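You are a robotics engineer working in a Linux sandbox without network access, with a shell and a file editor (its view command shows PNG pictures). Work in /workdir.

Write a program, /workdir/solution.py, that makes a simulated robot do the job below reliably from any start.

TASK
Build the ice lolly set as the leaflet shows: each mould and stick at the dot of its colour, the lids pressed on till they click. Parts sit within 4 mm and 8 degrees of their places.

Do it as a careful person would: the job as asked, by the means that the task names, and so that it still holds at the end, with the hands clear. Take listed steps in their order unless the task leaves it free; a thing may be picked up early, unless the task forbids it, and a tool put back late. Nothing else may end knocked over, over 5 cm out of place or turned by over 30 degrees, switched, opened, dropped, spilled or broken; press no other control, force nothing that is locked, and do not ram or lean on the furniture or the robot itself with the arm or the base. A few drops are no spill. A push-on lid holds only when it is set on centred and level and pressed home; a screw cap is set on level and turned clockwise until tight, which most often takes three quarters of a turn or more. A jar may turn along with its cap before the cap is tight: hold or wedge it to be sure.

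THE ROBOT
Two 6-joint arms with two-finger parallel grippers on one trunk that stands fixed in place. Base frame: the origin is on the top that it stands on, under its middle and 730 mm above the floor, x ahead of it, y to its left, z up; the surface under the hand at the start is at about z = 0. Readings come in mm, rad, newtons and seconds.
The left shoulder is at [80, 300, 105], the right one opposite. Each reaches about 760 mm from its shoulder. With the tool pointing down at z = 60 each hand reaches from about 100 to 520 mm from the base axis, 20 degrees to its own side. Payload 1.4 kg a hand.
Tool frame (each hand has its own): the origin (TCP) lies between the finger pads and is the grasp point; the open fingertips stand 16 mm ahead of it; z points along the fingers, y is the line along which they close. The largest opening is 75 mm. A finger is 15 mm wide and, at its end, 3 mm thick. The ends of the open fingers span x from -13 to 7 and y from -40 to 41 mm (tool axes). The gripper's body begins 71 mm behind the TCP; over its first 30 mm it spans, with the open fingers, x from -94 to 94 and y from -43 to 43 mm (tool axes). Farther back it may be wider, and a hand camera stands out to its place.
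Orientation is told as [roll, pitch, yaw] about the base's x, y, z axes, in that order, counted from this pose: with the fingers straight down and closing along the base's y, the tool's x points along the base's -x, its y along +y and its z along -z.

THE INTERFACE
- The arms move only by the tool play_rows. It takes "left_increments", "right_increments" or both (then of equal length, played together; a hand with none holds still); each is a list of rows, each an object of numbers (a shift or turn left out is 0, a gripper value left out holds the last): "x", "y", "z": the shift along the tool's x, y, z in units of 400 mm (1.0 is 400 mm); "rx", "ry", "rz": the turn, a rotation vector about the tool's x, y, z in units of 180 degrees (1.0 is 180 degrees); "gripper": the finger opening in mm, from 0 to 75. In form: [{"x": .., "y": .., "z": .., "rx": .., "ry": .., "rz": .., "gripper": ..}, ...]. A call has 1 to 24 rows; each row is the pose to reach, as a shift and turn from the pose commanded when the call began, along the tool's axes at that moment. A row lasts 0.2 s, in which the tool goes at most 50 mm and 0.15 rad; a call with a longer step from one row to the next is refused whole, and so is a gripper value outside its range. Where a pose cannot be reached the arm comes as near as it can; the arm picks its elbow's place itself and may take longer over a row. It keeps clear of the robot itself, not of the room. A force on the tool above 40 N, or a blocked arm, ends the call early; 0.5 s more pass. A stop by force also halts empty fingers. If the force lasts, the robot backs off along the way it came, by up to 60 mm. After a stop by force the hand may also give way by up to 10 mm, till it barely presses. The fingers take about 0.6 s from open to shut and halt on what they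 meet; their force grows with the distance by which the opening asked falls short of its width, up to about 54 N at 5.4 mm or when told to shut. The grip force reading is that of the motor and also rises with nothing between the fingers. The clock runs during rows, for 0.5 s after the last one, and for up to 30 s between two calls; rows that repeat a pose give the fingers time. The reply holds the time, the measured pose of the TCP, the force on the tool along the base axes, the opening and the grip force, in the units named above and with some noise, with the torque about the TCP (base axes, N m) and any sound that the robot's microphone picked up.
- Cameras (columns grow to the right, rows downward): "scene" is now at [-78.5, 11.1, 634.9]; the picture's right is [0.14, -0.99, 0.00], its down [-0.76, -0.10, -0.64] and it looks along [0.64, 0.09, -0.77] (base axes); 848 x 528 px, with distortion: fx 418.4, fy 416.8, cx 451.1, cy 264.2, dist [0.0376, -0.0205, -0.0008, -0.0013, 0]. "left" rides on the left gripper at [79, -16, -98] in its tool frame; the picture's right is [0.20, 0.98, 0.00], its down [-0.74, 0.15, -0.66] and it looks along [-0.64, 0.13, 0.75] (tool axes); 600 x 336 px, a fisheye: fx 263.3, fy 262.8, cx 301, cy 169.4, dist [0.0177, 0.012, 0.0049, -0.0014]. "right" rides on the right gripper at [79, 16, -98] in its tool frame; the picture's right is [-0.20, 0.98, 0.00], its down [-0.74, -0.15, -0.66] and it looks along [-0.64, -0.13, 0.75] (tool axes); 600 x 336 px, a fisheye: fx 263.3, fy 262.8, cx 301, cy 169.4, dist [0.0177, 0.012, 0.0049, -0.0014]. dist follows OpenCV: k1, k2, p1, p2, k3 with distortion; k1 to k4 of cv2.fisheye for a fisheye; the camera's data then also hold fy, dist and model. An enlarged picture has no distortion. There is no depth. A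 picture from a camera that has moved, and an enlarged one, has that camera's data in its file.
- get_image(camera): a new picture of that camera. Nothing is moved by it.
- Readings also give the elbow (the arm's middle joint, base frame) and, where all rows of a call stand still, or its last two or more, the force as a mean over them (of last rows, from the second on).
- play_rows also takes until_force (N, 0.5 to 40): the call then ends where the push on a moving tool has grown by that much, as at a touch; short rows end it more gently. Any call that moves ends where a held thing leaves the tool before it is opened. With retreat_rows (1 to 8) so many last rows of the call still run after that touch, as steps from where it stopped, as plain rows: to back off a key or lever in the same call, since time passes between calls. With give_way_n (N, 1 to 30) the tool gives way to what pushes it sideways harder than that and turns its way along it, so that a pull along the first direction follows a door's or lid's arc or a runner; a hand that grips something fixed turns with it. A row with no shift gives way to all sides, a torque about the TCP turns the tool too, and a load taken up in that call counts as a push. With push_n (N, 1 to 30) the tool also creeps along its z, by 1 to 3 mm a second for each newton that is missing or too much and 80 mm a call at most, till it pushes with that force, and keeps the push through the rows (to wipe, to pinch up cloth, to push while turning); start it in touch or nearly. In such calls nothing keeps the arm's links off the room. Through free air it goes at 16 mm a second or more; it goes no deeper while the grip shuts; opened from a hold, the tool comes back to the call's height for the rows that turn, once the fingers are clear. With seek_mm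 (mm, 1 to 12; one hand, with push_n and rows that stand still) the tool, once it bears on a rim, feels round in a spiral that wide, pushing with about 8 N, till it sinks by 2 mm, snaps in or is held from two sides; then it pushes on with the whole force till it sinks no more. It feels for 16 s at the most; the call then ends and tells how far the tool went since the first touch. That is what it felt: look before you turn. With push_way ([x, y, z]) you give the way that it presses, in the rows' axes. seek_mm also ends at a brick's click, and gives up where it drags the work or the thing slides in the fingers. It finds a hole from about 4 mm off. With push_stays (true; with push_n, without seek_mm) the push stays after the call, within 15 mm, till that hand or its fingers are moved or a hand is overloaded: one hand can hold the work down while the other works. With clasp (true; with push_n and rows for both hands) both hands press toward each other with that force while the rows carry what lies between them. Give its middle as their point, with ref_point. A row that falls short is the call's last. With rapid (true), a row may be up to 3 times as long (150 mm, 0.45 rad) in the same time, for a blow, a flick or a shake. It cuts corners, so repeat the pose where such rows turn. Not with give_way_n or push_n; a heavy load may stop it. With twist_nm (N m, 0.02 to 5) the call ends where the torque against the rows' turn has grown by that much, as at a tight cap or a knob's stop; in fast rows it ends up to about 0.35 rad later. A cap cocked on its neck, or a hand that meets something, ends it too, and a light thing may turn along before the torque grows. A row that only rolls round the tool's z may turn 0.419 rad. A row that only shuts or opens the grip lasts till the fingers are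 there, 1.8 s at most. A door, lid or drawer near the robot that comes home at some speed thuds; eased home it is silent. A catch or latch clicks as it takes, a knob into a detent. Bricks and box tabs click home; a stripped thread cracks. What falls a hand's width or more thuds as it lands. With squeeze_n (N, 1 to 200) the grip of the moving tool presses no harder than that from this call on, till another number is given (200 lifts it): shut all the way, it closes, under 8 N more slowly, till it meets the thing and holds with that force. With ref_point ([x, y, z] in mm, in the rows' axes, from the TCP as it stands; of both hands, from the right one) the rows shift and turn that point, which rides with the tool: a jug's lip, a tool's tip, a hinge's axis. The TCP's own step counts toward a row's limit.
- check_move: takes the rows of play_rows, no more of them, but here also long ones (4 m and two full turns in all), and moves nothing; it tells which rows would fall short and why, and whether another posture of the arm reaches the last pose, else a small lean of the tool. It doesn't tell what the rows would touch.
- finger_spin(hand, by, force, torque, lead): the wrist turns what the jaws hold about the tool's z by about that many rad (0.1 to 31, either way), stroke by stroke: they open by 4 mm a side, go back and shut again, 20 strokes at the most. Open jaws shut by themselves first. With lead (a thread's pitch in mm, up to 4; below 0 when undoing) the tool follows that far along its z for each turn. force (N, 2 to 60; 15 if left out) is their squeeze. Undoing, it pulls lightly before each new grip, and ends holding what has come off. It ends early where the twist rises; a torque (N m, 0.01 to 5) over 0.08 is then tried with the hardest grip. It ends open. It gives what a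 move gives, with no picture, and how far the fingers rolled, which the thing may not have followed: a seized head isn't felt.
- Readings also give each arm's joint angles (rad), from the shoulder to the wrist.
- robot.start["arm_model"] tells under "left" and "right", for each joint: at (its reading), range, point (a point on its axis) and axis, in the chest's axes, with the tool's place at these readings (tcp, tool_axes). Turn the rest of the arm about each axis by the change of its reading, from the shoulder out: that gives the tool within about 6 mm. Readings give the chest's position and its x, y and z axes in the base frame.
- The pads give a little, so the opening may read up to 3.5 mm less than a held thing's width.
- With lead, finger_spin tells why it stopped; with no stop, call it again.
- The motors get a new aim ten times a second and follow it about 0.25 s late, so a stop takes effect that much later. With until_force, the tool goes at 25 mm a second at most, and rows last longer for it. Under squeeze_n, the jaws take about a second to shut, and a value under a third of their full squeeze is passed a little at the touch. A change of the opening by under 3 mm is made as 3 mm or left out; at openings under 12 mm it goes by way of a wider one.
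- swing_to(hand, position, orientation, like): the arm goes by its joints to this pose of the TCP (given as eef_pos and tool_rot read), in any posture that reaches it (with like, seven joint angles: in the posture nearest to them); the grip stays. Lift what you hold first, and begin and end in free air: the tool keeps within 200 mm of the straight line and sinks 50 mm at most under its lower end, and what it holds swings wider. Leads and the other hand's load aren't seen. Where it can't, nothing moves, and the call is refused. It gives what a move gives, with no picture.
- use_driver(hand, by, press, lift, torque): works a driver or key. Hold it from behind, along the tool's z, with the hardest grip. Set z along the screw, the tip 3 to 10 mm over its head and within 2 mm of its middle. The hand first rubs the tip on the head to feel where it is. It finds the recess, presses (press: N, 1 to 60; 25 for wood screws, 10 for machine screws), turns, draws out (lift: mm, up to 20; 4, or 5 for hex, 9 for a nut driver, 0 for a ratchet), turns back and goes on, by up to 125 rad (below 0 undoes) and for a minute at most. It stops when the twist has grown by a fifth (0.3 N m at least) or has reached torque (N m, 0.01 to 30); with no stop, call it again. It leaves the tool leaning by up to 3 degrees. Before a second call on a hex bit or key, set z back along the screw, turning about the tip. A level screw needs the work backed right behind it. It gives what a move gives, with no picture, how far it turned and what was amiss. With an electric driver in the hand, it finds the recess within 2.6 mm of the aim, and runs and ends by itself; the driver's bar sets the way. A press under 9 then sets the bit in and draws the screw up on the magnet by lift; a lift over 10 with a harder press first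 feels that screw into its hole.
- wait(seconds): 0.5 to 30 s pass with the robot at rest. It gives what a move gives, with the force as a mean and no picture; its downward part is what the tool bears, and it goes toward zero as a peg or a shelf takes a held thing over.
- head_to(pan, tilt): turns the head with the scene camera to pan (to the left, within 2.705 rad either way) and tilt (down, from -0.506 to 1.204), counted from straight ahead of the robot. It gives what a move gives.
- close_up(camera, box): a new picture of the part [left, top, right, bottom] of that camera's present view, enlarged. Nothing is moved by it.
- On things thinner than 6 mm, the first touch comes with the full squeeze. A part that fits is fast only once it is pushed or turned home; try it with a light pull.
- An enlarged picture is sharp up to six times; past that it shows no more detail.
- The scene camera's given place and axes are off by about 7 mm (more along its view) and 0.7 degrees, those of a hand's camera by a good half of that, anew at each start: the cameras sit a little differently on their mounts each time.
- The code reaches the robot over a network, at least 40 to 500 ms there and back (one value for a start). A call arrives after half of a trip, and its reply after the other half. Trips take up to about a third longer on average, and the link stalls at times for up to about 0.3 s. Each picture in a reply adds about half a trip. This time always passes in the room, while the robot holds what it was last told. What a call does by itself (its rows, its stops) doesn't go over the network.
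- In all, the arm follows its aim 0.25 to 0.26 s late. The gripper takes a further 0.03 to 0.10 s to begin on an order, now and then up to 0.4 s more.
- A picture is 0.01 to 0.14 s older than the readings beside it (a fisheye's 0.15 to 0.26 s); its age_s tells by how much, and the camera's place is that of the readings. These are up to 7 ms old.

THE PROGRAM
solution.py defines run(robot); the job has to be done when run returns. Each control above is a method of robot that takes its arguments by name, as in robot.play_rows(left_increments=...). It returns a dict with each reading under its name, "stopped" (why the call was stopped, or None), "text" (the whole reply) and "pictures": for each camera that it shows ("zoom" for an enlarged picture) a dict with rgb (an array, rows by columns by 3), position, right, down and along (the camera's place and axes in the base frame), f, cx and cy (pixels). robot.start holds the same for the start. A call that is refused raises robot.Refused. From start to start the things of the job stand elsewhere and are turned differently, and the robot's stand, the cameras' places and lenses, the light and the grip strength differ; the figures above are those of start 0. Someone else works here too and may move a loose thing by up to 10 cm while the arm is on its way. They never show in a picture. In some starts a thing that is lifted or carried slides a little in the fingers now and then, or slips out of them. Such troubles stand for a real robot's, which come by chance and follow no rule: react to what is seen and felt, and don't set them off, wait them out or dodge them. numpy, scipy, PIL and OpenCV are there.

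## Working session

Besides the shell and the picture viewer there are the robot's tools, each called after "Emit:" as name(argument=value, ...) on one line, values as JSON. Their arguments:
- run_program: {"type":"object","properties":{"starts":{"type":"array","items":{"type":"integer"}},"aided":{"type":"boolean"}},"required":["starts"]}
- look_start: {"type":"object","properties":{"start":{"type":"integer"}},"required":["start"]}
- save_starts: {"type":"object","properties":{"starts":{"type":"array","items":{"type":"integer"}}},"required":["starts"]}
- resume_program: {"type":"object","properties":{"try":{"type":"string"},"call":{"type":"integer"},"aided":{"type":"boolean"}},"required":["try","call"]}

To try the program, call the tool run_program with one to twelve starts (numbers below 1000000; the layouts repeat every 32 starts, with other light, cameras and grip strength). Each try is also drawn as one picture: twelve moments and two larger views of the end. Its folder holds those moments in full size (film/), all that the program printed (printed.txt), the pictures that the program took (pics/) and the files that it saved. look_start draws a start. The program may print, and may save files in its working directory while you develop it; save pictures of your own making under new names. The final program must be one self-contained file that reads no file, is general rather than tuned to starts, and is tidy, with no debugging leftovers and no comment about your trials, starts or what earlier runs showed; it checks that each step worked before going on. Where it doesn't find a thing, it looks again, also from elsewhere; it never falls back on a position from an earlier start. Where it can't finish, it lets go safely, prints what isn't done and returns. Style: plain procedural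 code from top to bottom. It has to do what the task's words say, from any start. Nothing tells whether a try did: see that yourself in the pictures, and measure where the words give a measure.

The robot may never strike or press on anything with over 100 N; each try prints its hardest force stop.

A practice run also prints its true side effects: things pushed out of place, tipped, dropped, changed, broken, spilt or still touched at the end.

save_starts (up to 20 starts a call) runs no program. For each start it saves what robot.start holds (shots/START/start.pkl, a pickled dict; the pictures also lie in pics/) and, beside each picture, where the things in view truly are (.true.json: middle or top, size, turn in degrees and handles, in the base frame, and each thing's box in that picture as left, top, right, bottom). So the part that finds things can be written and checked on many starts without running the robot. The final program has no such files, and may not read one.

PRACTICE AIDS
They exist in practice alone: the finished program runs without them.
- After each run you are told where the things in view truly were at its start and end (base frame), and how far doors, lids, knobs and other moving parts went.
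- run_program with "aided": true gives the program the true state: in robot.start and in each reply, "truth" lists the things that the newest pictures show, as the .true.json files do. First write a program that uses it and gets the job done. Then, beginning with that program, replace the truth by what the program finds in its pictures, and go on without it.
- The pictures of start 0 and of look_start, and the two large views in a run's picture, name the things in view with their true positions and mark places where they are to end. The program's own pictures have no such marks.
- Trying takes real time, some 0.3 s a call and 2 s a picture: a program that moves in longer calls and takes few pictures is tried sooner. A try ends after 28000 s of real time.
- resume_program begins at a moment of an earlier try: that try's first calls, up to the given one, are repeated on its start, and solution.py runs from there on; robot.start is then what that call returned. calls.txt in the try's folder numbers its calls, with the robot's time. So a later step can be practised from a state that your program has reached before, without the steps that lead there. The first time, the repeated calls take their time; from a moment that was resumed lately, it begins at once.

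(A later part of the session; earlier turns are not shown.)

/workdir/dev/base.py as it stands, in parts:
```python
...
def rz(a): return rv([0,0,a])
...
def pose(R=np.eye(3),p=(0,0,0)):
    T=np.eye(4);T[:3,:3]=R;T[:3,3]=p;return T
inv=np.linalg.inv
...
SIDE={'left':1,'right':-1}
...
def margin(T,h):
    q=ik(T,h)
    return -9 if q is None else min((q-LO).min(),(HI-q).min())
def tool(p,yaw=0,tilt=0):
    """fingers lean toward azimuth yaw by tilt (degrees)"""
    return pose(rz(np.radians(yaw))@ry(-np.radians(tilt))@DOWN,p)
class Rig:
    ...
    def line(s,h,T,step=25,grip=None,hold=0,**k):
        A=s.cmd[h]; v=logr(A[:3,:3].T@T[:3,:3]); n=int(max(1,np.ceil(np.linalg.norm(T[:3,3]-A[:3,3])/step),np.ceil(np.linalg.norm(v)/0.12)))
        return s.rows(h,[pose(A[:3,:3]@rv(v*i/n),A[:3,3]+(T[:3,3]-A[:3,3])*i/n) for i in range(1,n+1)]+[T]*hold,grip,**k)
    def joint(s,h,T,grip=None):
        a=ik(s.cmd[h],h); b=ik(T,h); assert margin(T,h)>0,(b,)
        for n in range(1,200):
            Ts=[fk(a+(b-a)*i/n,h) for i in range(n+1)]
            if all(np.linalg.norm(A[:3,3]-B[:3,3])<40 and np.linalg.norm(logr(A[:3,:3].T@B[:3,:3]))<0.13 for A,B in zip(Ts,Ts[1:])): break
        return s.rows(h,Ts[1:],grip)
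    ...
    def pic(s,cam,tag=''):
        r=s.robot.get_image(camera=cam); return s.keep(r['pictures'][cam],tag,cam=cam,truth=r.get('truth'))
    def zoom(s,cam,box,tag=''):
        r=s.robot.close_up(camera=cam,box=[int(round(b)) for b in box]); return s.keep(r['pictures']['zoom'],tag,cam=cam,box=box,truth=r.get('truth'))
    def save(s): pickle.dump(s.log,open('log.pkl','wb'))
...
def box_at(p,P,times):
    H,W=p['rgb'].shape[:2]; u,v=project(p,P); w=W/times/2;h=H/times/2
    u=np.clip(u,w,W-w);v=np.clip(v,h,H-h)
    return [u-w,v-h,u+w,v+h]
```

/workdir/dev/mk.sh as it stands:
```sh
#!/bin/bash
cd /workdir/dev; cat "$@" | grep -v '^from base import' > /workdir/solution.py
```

```bash
cd /workdir; cat > dev/mont.py <<'EOF'
import sys,cv2,numpy as np,pickle
def mont(ims,cols,out,w=None,labels=None):
    w=w or max(i.shape[1] for i in ims)
    ims=[cv2.resize(i,(w,int(i.shape[0]*w/i.shape[1])),interpolation=cv2.INTER_AREA if w<i.shape[1] else cv2.INTER_CUBIC) for i in ims]
    if labels:
        for i,l in zip(ims,labels): cv2.putText(i,str(l),(5,18),0,0.55,(0,255,255),2)
    rows=[]
    for k in range(0,len(ims),cols):
        r=ims[k:k+cols]; h=max(i.shape[0] for i in r)
        row=np.zeros((h,w*cols,3),np.uint8)
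        for j,i in enumerate(r): row[:i.shape[0],j*w:(j+1)*w]=i
        rows.append(row)
    cv2.imwrite(out,np.vstack(rows))
def bright(rgb):
    a=rgb.astype(float); g=np.percentile(a.max(2),99)
    return (255*np.clip(a/g,0,1)**0.75).astype(np.uint8)[...,::-1].copy()
if __name__=='__main__':
    L=pickle.load(open(sys.argv[1]+'/log.pkl','rb')); idx=[int(i) for i in sys.argv[2].split(',')] if sys.argv[2]!='all' else range(len(L))
    mont([bright(L[i]['pic']['rgb']) for i in idx],int(sys.argv[3]),'/workdir/tmp/a.png',int(sys.argv[4]) if len(sys.argv)>4 else None,[f"{i} {L[i]['tag']}" for i in idx])
EOF
python3 dev/mont.py runs/007_start3 1,2,3,4,5,7 2 760
```

```text
(no output)
```

View /workdir/tmp/a.png

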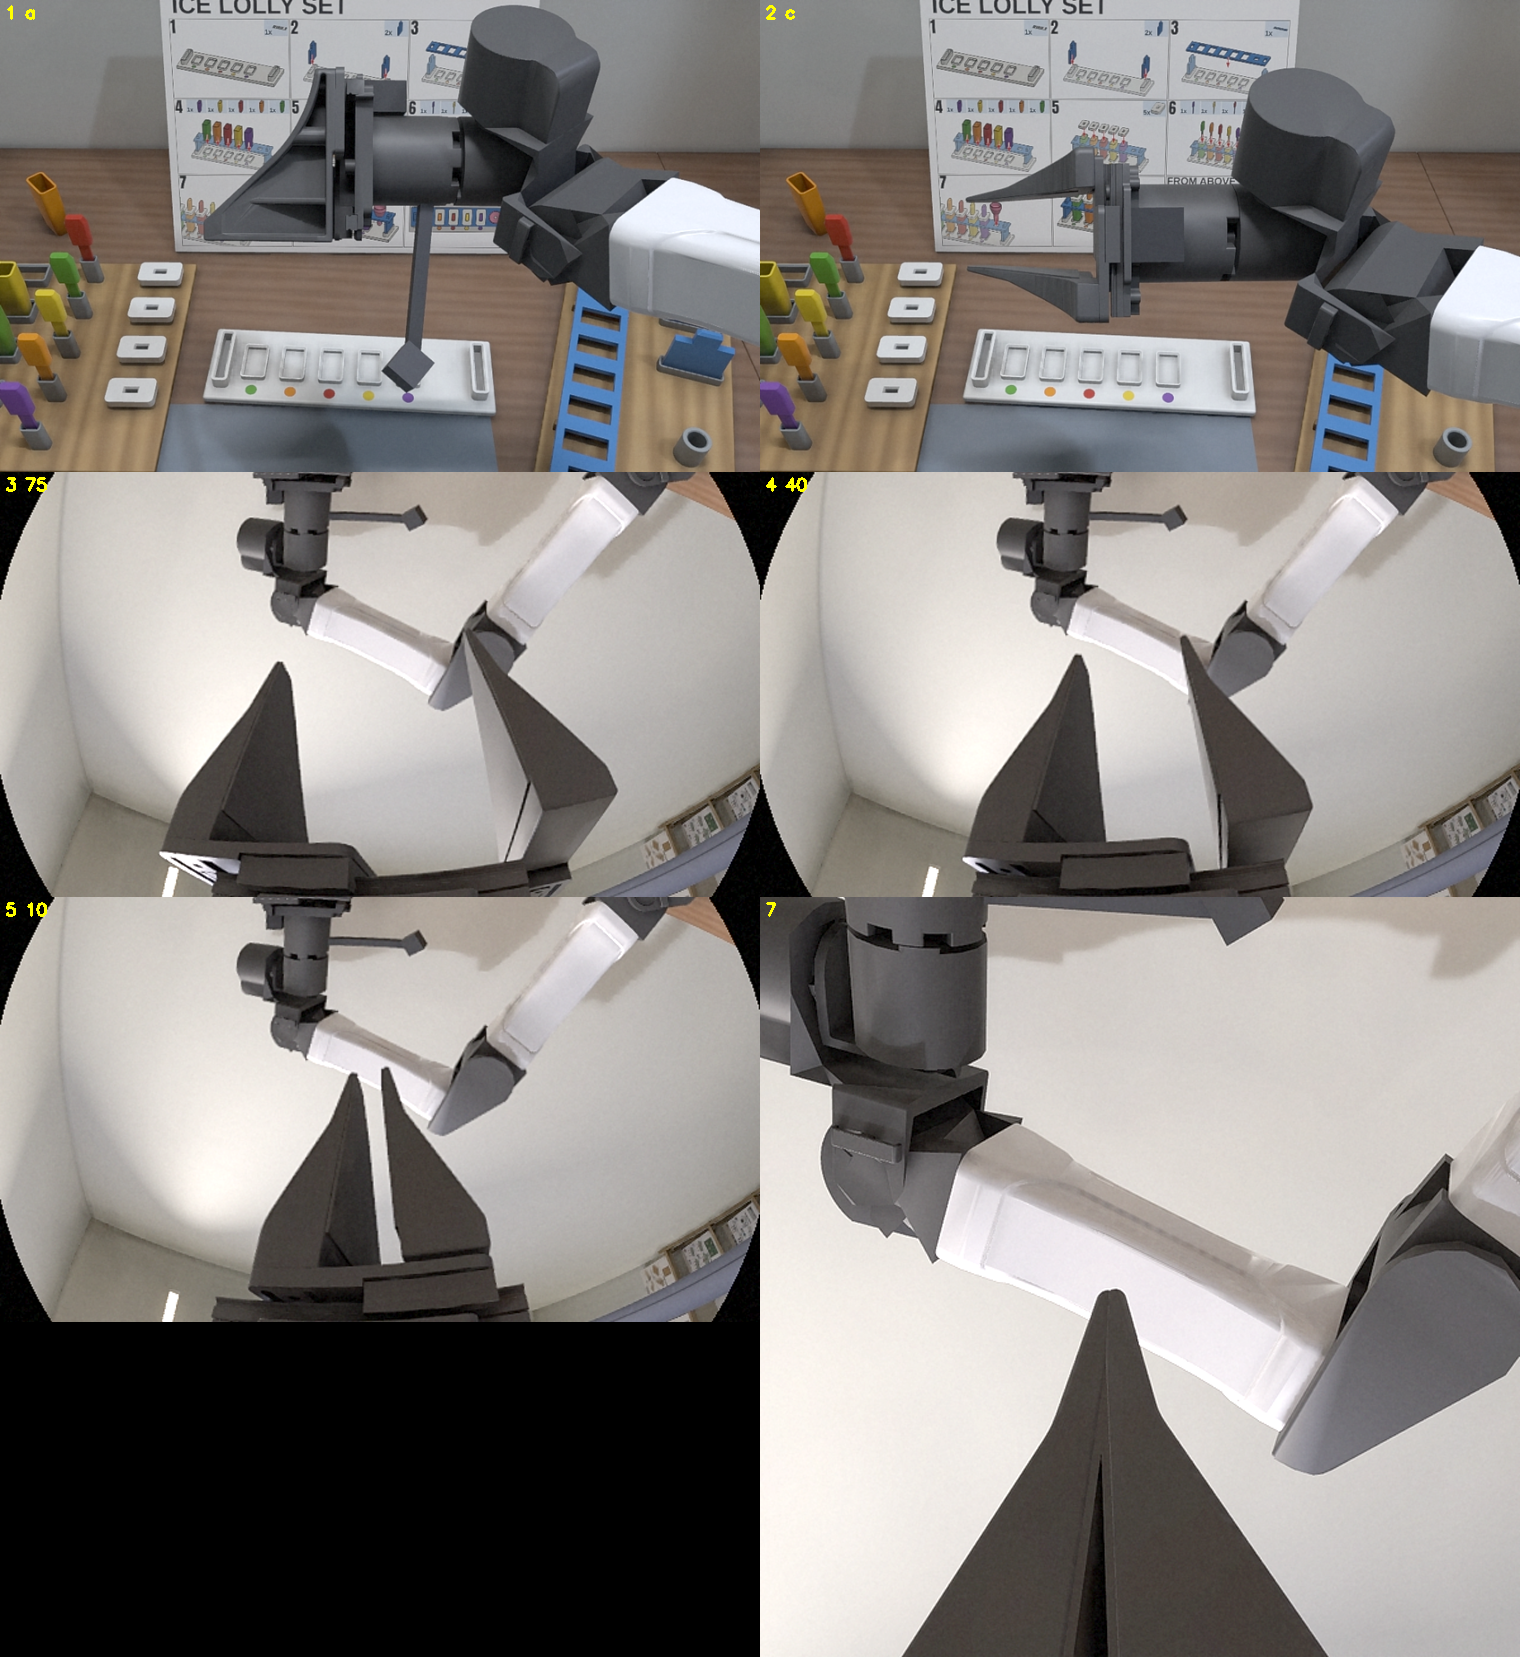

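```bash
cd /workdir/dev; cat >> base.py <<'EOF'
def aim(h,P,dist,yaw,tilt,roll=0):
    """tool pose whose camera looks at P from dist"""
    R=tool((0,0,0),yaw,tilt)[:3,:3]@rz(np.radians(roll)); s=SIDE[h]
    c=np.array([79,-16*s,-98.]); a=np.array([-0.64,0.13*s,0.75]); d=np.array([-0.74,0.15*s,-0.66])
    v=a-0.3*d; v/=np.linalg.norm(v)
    return pose(R,np.array(P,float)-R@(c+dist*v))
EOF
cat > e2.py <<'EOF'
def run(robot):
    g=Rig(robot)
    g.r=robot.head_to(pan=0,tilt=0.9)
    sc=g.pic('scene')
    g.line('left',pose(p=(0,0,20))@g.cmd['left']); g.line('right',pose(p=(0,0,20))@g.cmd['right'])
    g.joint('left',tool((300,420,260),20,30))
    g.joint('right',tool((300,-420,260),-20,30))
    sc=g.pic('scene')
    for tag,P in [('base1',(375,70,10)),('base2',(372,-80,10)),('deck1',(310,-236,25)),('deck2',(430,-275,25)),('frames',(400,-367,40)),('filler',(653,-282,32)),('lids',(360,216,15)),('sticks',(310,294,58))]:
        g.zoom('scene',box_at(sc,P,6),tag)
    rng=np.random.default_rng(0)
    B=np.array([373,-4,10.])
    for h in ('right','left'):
        n=0
        while n<14:
            s=SIDE[h]
            T=aim(h,B+[0,rng.uniform(-60,60),0],rng.uniform(190,300),-s*rng.uniform(-10,100),rng.uniform(-5,35),rng.uniform(-15,15))
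            if margin(T,h)<0.05 or T[2,3]<110 or T[0,3]>450 or abs(T[1,3])>200: continue
            g.joint(h,T); g.line(h,T,hold=1); p=g.pic(h,'kin')
            if n<3: g.zoom(h,box_at(p,B+[0,-s*100*(n-1),0],3),'kinzoom')
            n+=1
        g.joint(h,tool((300,s*420,260),s*20,30))
    g.save()
EOF
./mk.sh base.py e2.py
```

```text
(no output)
```

Emit:
run_program(starts=[3])

```text
start 3: the program ran to its end; ended at 126 s after 107 calls; force stops 0; side effects: none; picture: runs/008_start3/film.png
truly, at the start (base frame, mm): lolly stand base middle [373.0, -4.0, 13.0], turned -93.0 degrees; end frame middle [371.0, -357.0, 43.0], turned -18.0 degrees; end frame middle [433.0, -377.0, 43.0], turned -18.0 degrees; mould deck middle [372.0, -256.0, 24.0], turned -18.0 degrees; lolly mould middle [390.0, 368.0, 47.0], turned 0.0 degrees; lolly stick middle [443.0, 294.0, 58.0], turned 0.0 degrees; lolly mould middle [593.0, 366.0, 38.0], turned -46.0 degrees; lolly stick middle [337.0, 294.0, 58.0], turned 0.0 degrees; lolly mould middle [355.0, 467.0, 38.0], turned -18.0 degrees; lolly stick middle [499.0, 294.0, 58.0], turned 0.0 degrees; lolly mould middle [444.0, 368.0, 47.0], turned 0.0 degrees; lolly stick middle [391.0, 294.0, 58.0], turned 0.0 degrees; lolly mould middle [289.0, 431.0, 38.0], turned -36.0 degrees; lolly stick middle [283.0, 294.0, 58.0], turned 0.0 degrees; lolly filler middle [653.0, -282.0, 32.0], turned -179.0 degrees; drip lid middle [336.0, 216.0, 17.0], turned 0.0 degrees
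truly, at the end (base frame, mm): lolly stand base middle [373.0, -4.0, 13.0], turned -93.0 degrees; end frame middle [371.0, -357.0, 43.0], turned -18.0 degrees; end frame middle [433.0, -377.0, 43.0], turned -18.0 degrees; mould deck middle [372.0, -256.0, 24.0], turned -18.0 degrees; lolly mould middle [390.0, 368.0, 47.0], turned 0.0 degrees; lolly stick middle [443.0, 294.0, 58.0], turned 0.0 degrees; lolly mould middle [593.0, 366.0, 38.0], turned -46.0 degrees; lolly stick middle [337.0, 294.0, 58.0], turned 0.0 degrees; lolly mould middle [355.0, 467.0, 38.0], turned -18.0 degrees; lolly stick middle [499.0, 294.0, 58.0], turned 0.0 degrees; lolly mould middle [444.0, 368.0, 47.0], turned 0.0 degrees; lolly stick middle [391.0, 294.0, 58.0], turned 0.0 degrees; lolly mould middle [289.0, 431.0, 38.0], turned -36.0 degrees; lolly stick middle [283.0, 294.0, 58.0], turned 0.0 degrees; lolly filler middle [653.0, -282.0, 32.0], turned -179.0 degrees; drip lid middle [336.0, 216.0, 17.0], turned 0.0 degrees
```

```bash
cd /workdir; python3 dev/mont.py runs/008_start3 2,3,4,5,6,7,8,9 2
```

```text
(no output)
```

View /workdir/tmp/a.png

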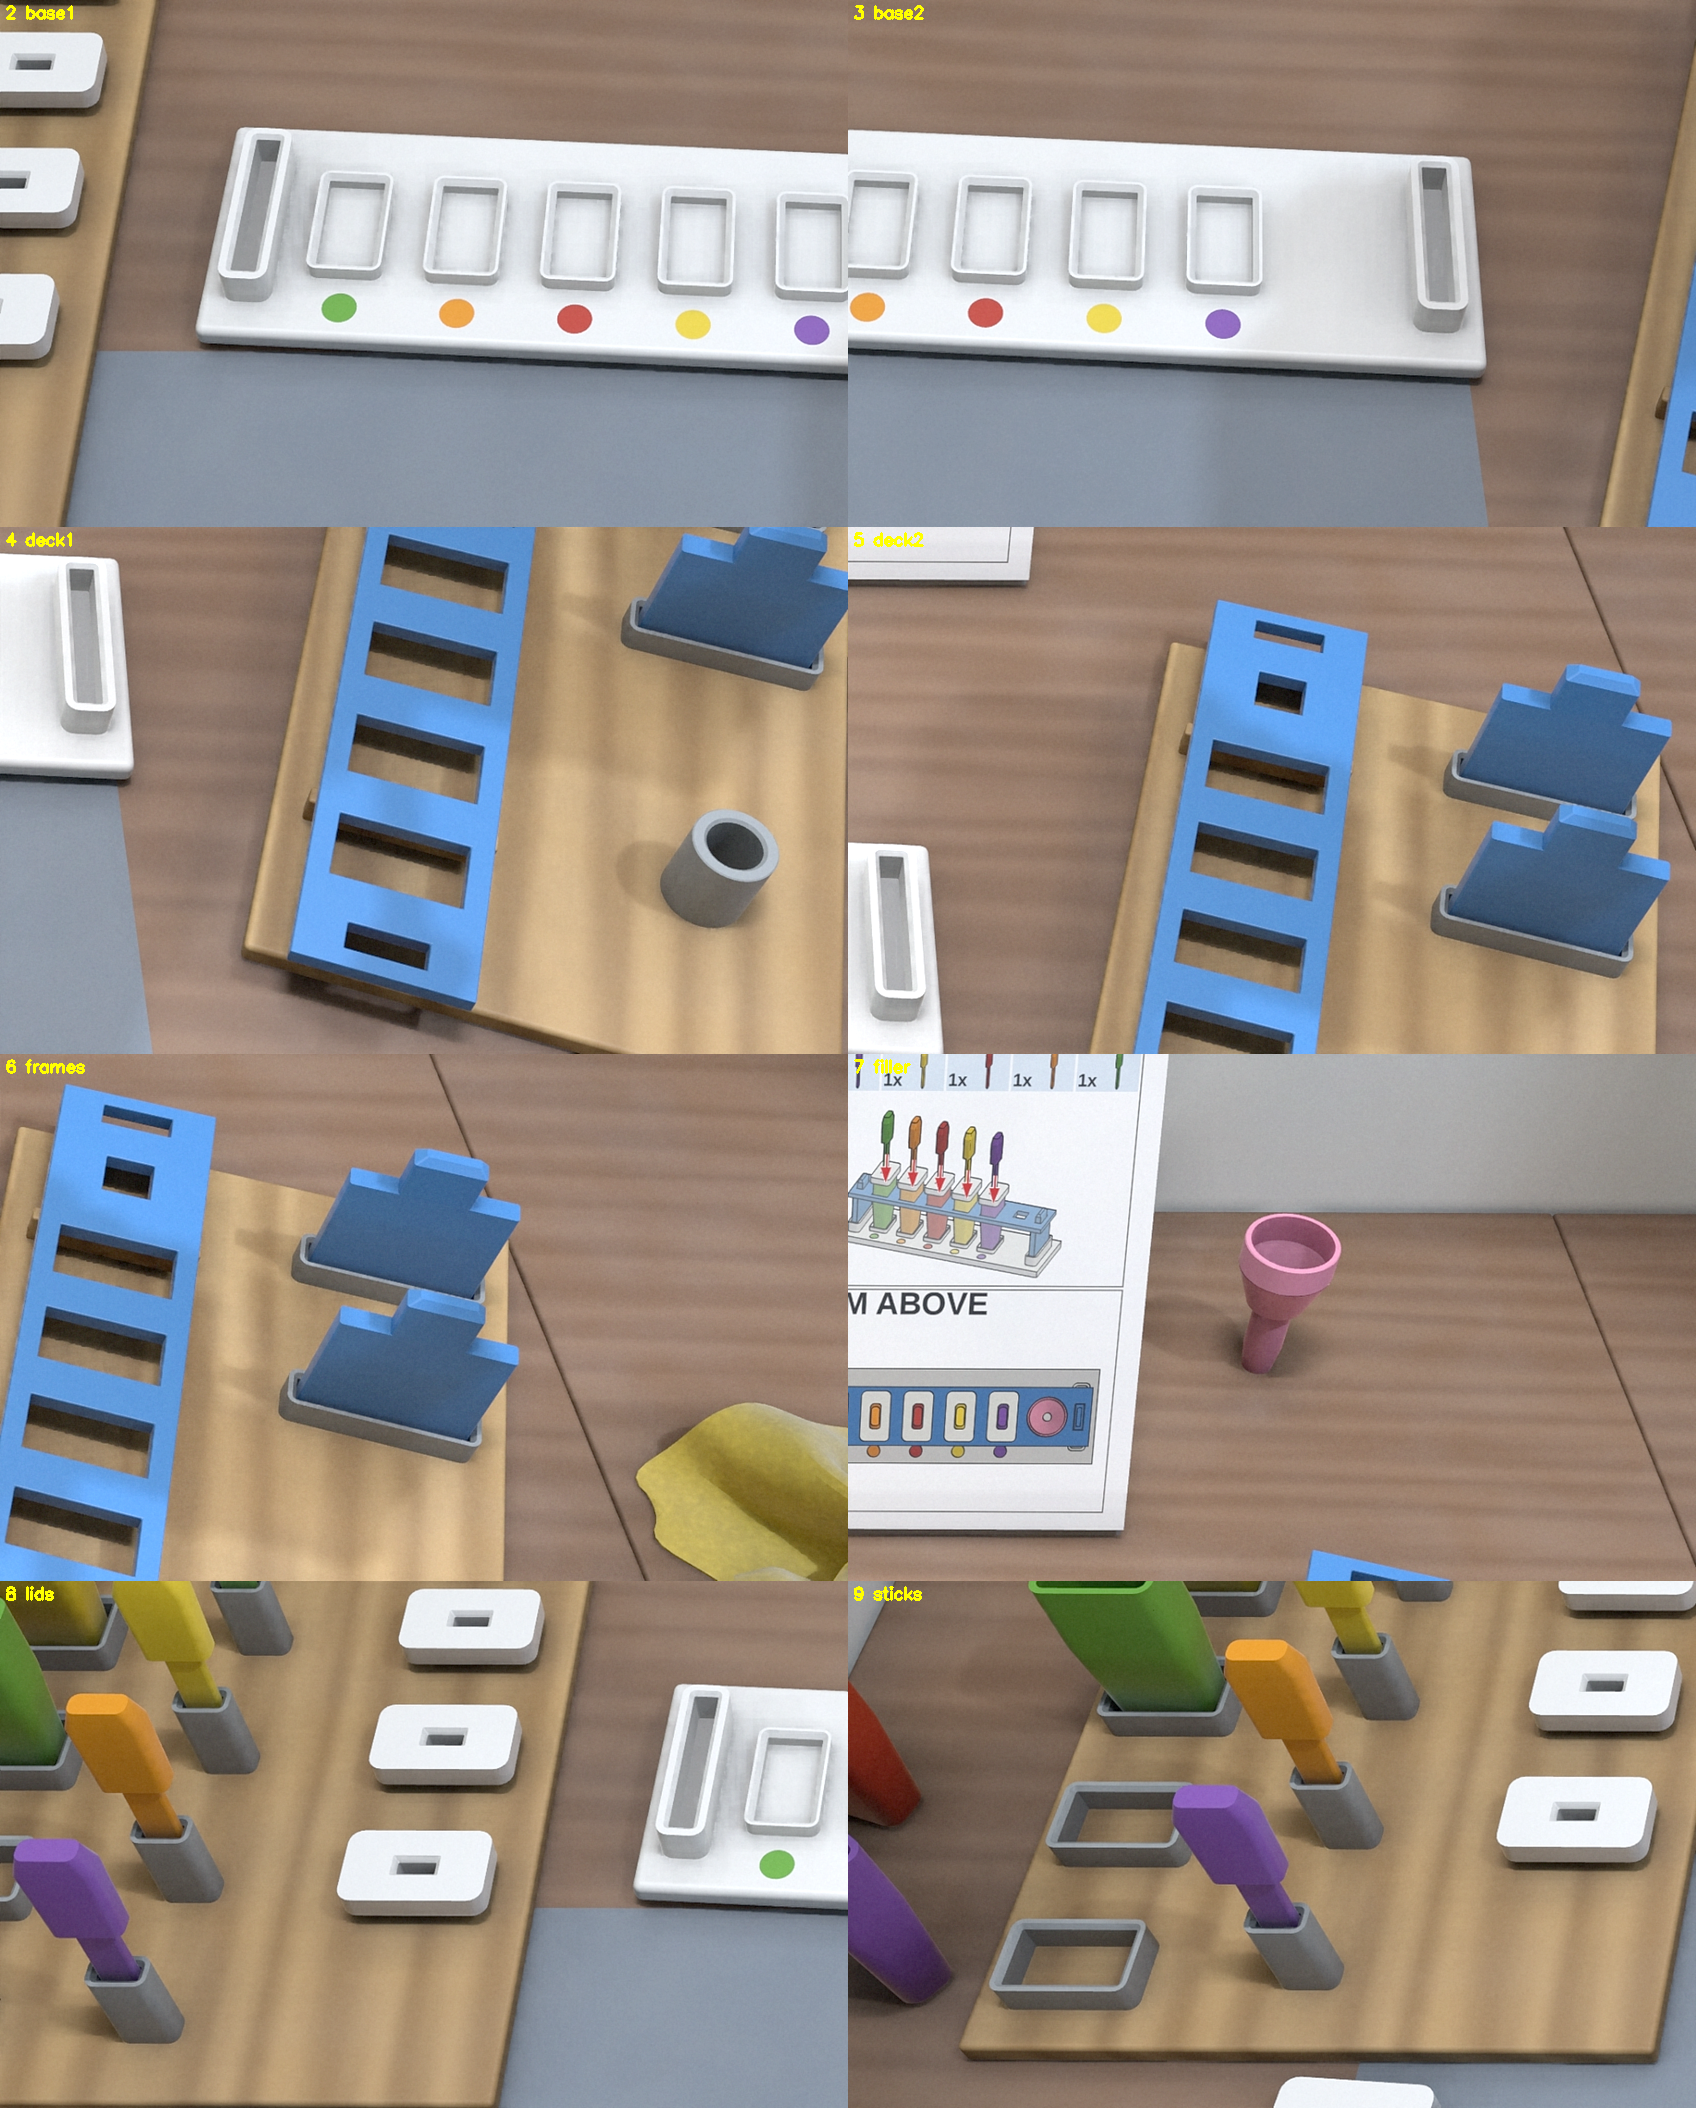

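```bash
cd /workdir; python3 dev/mont.py runs/008_start3 10,11,12,13,14,15,18,19,20 3 600
```

```text
(no output)
```

View /workdir/tmp/a.png

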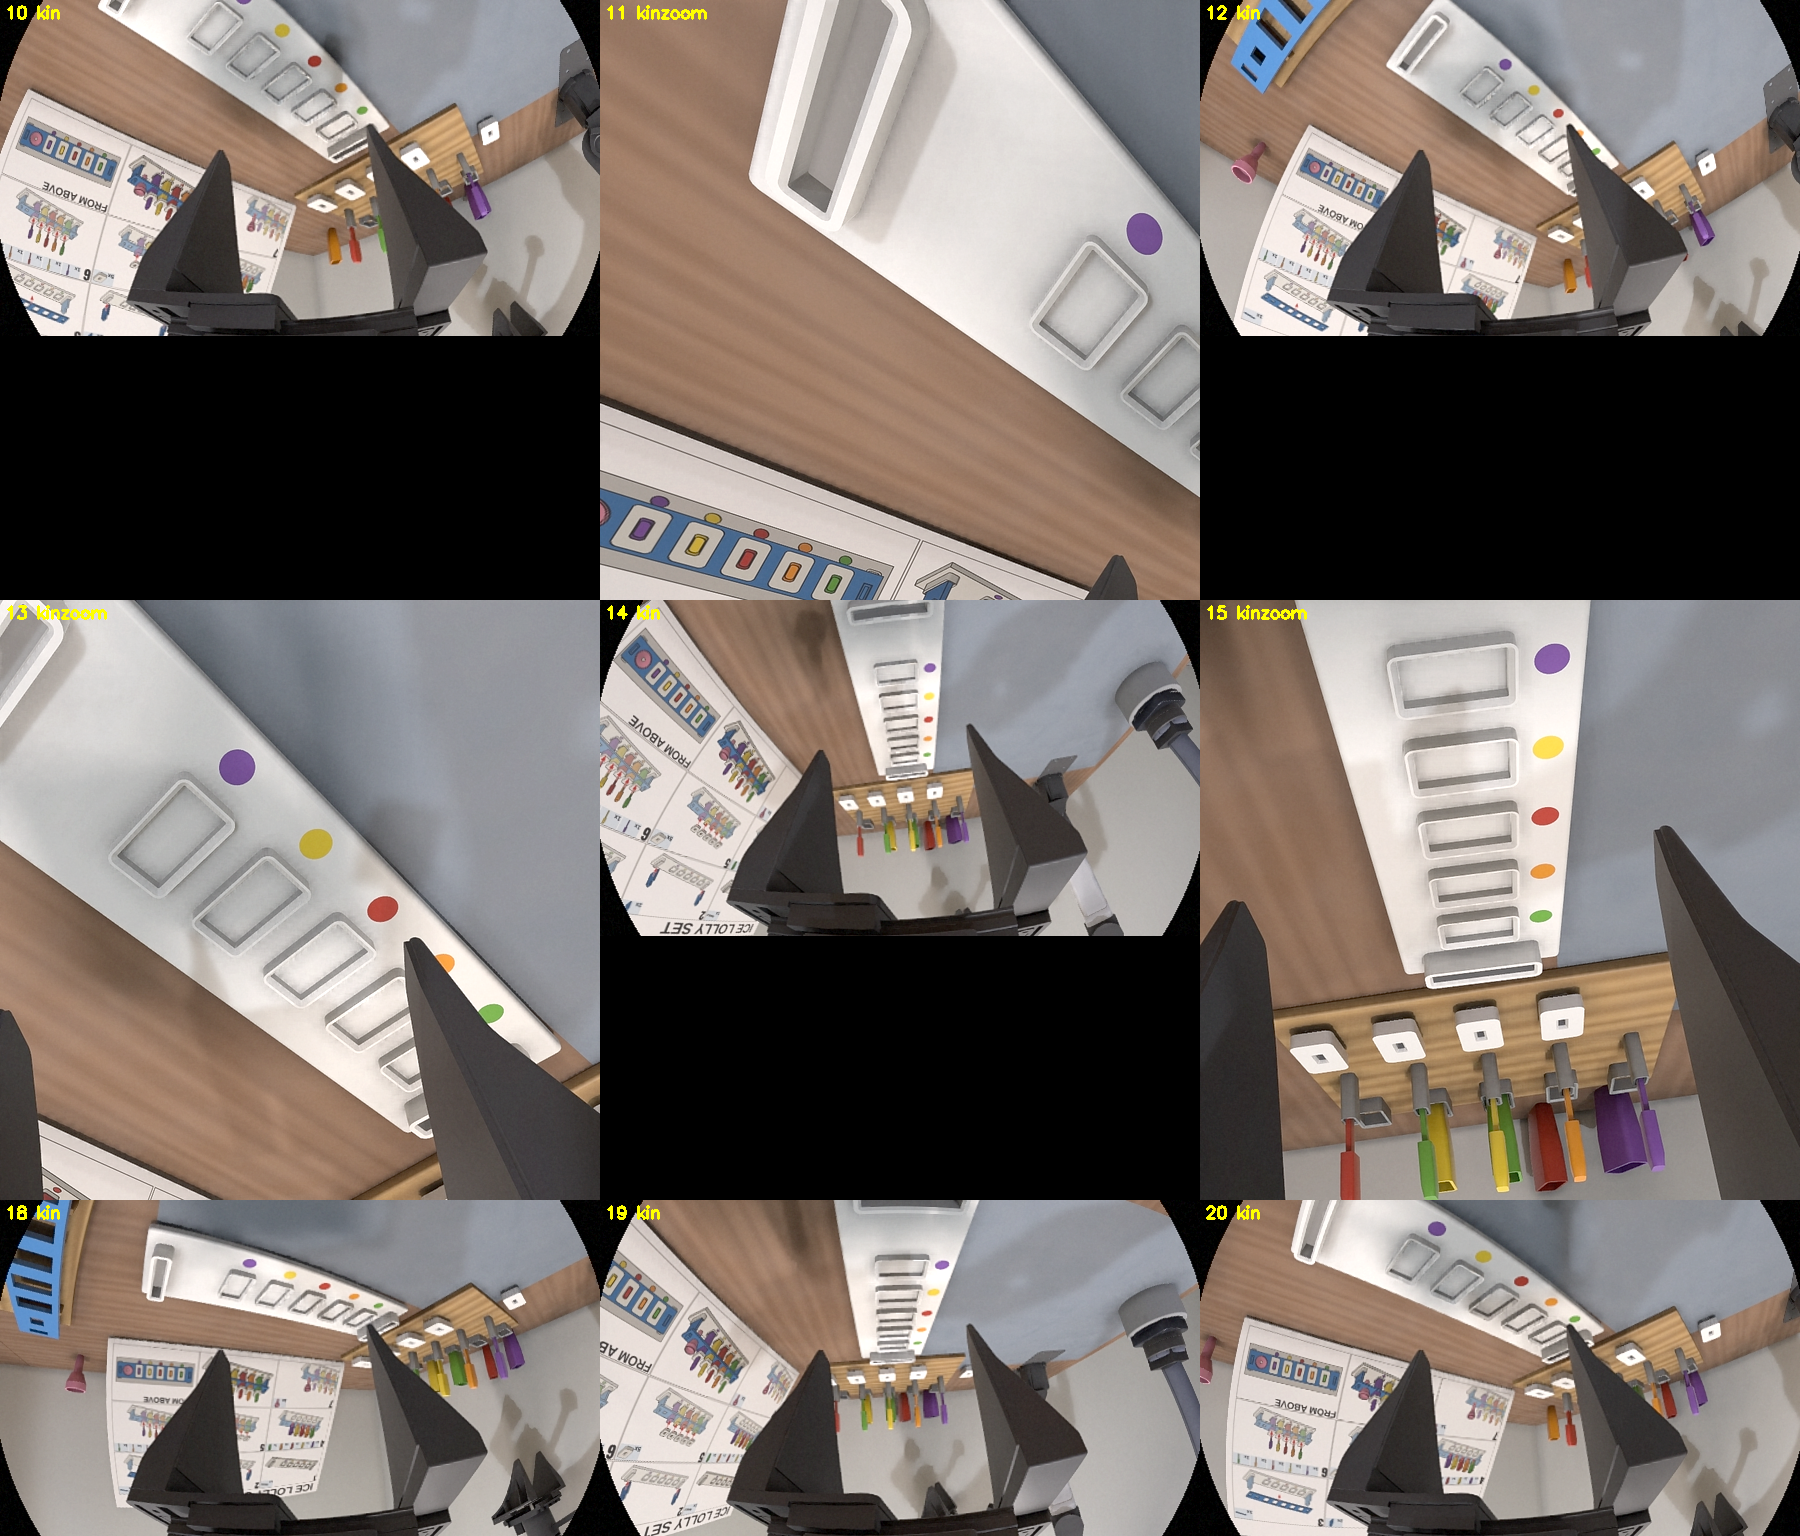

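```bash
cd /workdir/dev; cat > t2.py <<'EOF'
from base import *
L=pickle.load(open('/workdir/runs/008_start3/log.pkl','rb'))
def bp(i,u,v,z,T=np.eye(4)):
    p=L[i]['pic']; d=p['right']*(u-p['cx'])/p['f']+p['down']*(v-p['cy'])/p['f']+p['along']
    P=p['position']+d*(z-p['position'][2])/d[2]; return (inv(T)@[*P,1])[:3]
B=pose(rz(np.radians(-93)),(373,-4,0))
print({k:v for k,v in L[2]['pic'].items() if k!='rgb'}); print({k:v for k,v in L[11]['pic'].items() if k!='rgb'},{k:v for k,v in L[10]['pic'].items() if k!='rgb'},L[11]['box'])
for n,i,u,v,z in [('corner fl',2,196,330,8),('corner bl',2,238,127,8),('corner fr',3,1487-848,366,8),('corner br',3,1469-848,158,8),('dot0',2,339,308,8),('dot1',2,456,313,8),('dot4',2,812,330,8),('dot4',3,1223-848,324,8),
 ('rim fl',2,306,266,14),('rim br',2,394,174,14),('sock fl',2,217,277,26),('sock br',2,292,134,26),('sock fr',3,1468-848,311,26),('sock bl',3,1413-848,161,26)]:
    print(n,bp(i,u,v,z,B))
D=pose(rz(np.radians(-18)),(372,-256,0))
for n,i,u,v in [('c',4,291,953),('c',4,476,1002),('slot',4,350,923),('slot',4,427,970),('h0',4,340,813),('h0',4,465,908),('h1',4,357,714),('h1',4,478,803),('c',5,1217-848,600),('c',5,1367-848,634),('slot',5,1257-848,620),('slot',5,1323-848,653),('sq',5,1261-848,672),('sq',5,1303-848,714),('h4',5,1213-848,740),('h4',5,1326-848,814)]:
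    print(n,bp(i,u,v-527,27,D))
EOF
python3 t2.py
```

```text
{'position': array([-79.4,  -0.1, 632.6]), 'right': array([-0., -1.,  0.]), 'down': array([-0.78,  0.  , -0.62]), 'along': array([ 0.62, -0.  , -0.78]), 'f': 2247.2, 'cx': 629.2, 'cy': 168.6, 'age_s': 0.103}
{'position': array([277., -92., 208.]), 'right': array([-0.71,  0.69,  0.11]), 'down': array([0.45, 0.33, 0.83]), 'along': array([ 0.53,  0.64, -0.55]), 'f': 458.9, 'cx': 662.1, 'cy': 590.1, 'age_s': 0.188} {'position': array([277., -92., 208.]), 'right': array([-0.71,  0.69,  0.11]), 'down': array([0.45, 0.33, 0.83]), 'along': array([ 0.53,  0.64, -0.55]), 'f': 263.3, 'cx': 301.0, 'cy': 169.4, 'fy': 262.8, 'dist': array([ 0.02,  0.01,  0.  , -0.  ]), 'model': 'fisheye', 'age_s': 0.189} [np.float64(66.12713896934684), np.float64(0.0), np.float64(266.12713896934684), np.float64(112.0)]
corner fl [-147.28  -33.14    8.  ]
corner bl [-147.25   55.32    8.  ]
corner fr [146.5  -34.87   8.  ]
corner br [146.48  53.25   8.  ]
dot0 [-100.5   -21.75    8.  ]
dot1 [-60.77 -21.78   8.  ]
dot4 [ 59.29 -22.59   8.  ]
dot4 [ 59.27 -22.52   8.  ]
rim fl [-112.83   -9.18   14.  ]
rim br [-87.59  32.01  14.  ]
sock fl [-139.13  -23.76   26.  ]
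sock br [-123.12   38.51   26.  ]
sock fr [138.19 -25.66  26.  ]
sock bl [123.47  36.38  26.  ]
c [-137.54   32.21   27.  ]
c [-137.01  -22.64   27.  ]
slot [-121.7    16.61   27.  ]
slot [-130.71   -7.55   27.  ]
h0 [-82.96  24.89  27.  ]
h0 [-105.59  -16.23   27.  ]
h1 [-43.05  24.77  27.  ]
h1 [-65.75 -16.24  27.  ]
c [147.94  30.91  27.  ]
c [147.17 -24.34  27.  ]
slot [141.93  15.42  27.  ]
slot [132.2   -9.63  27.  ]
sq [115.41  11.16  27.  ]
sq [99.05 -5.5  27.  ]
h4 [76.41 23.95 27.  ]
h4 [ 53.83 -17.6   27.  ]
```

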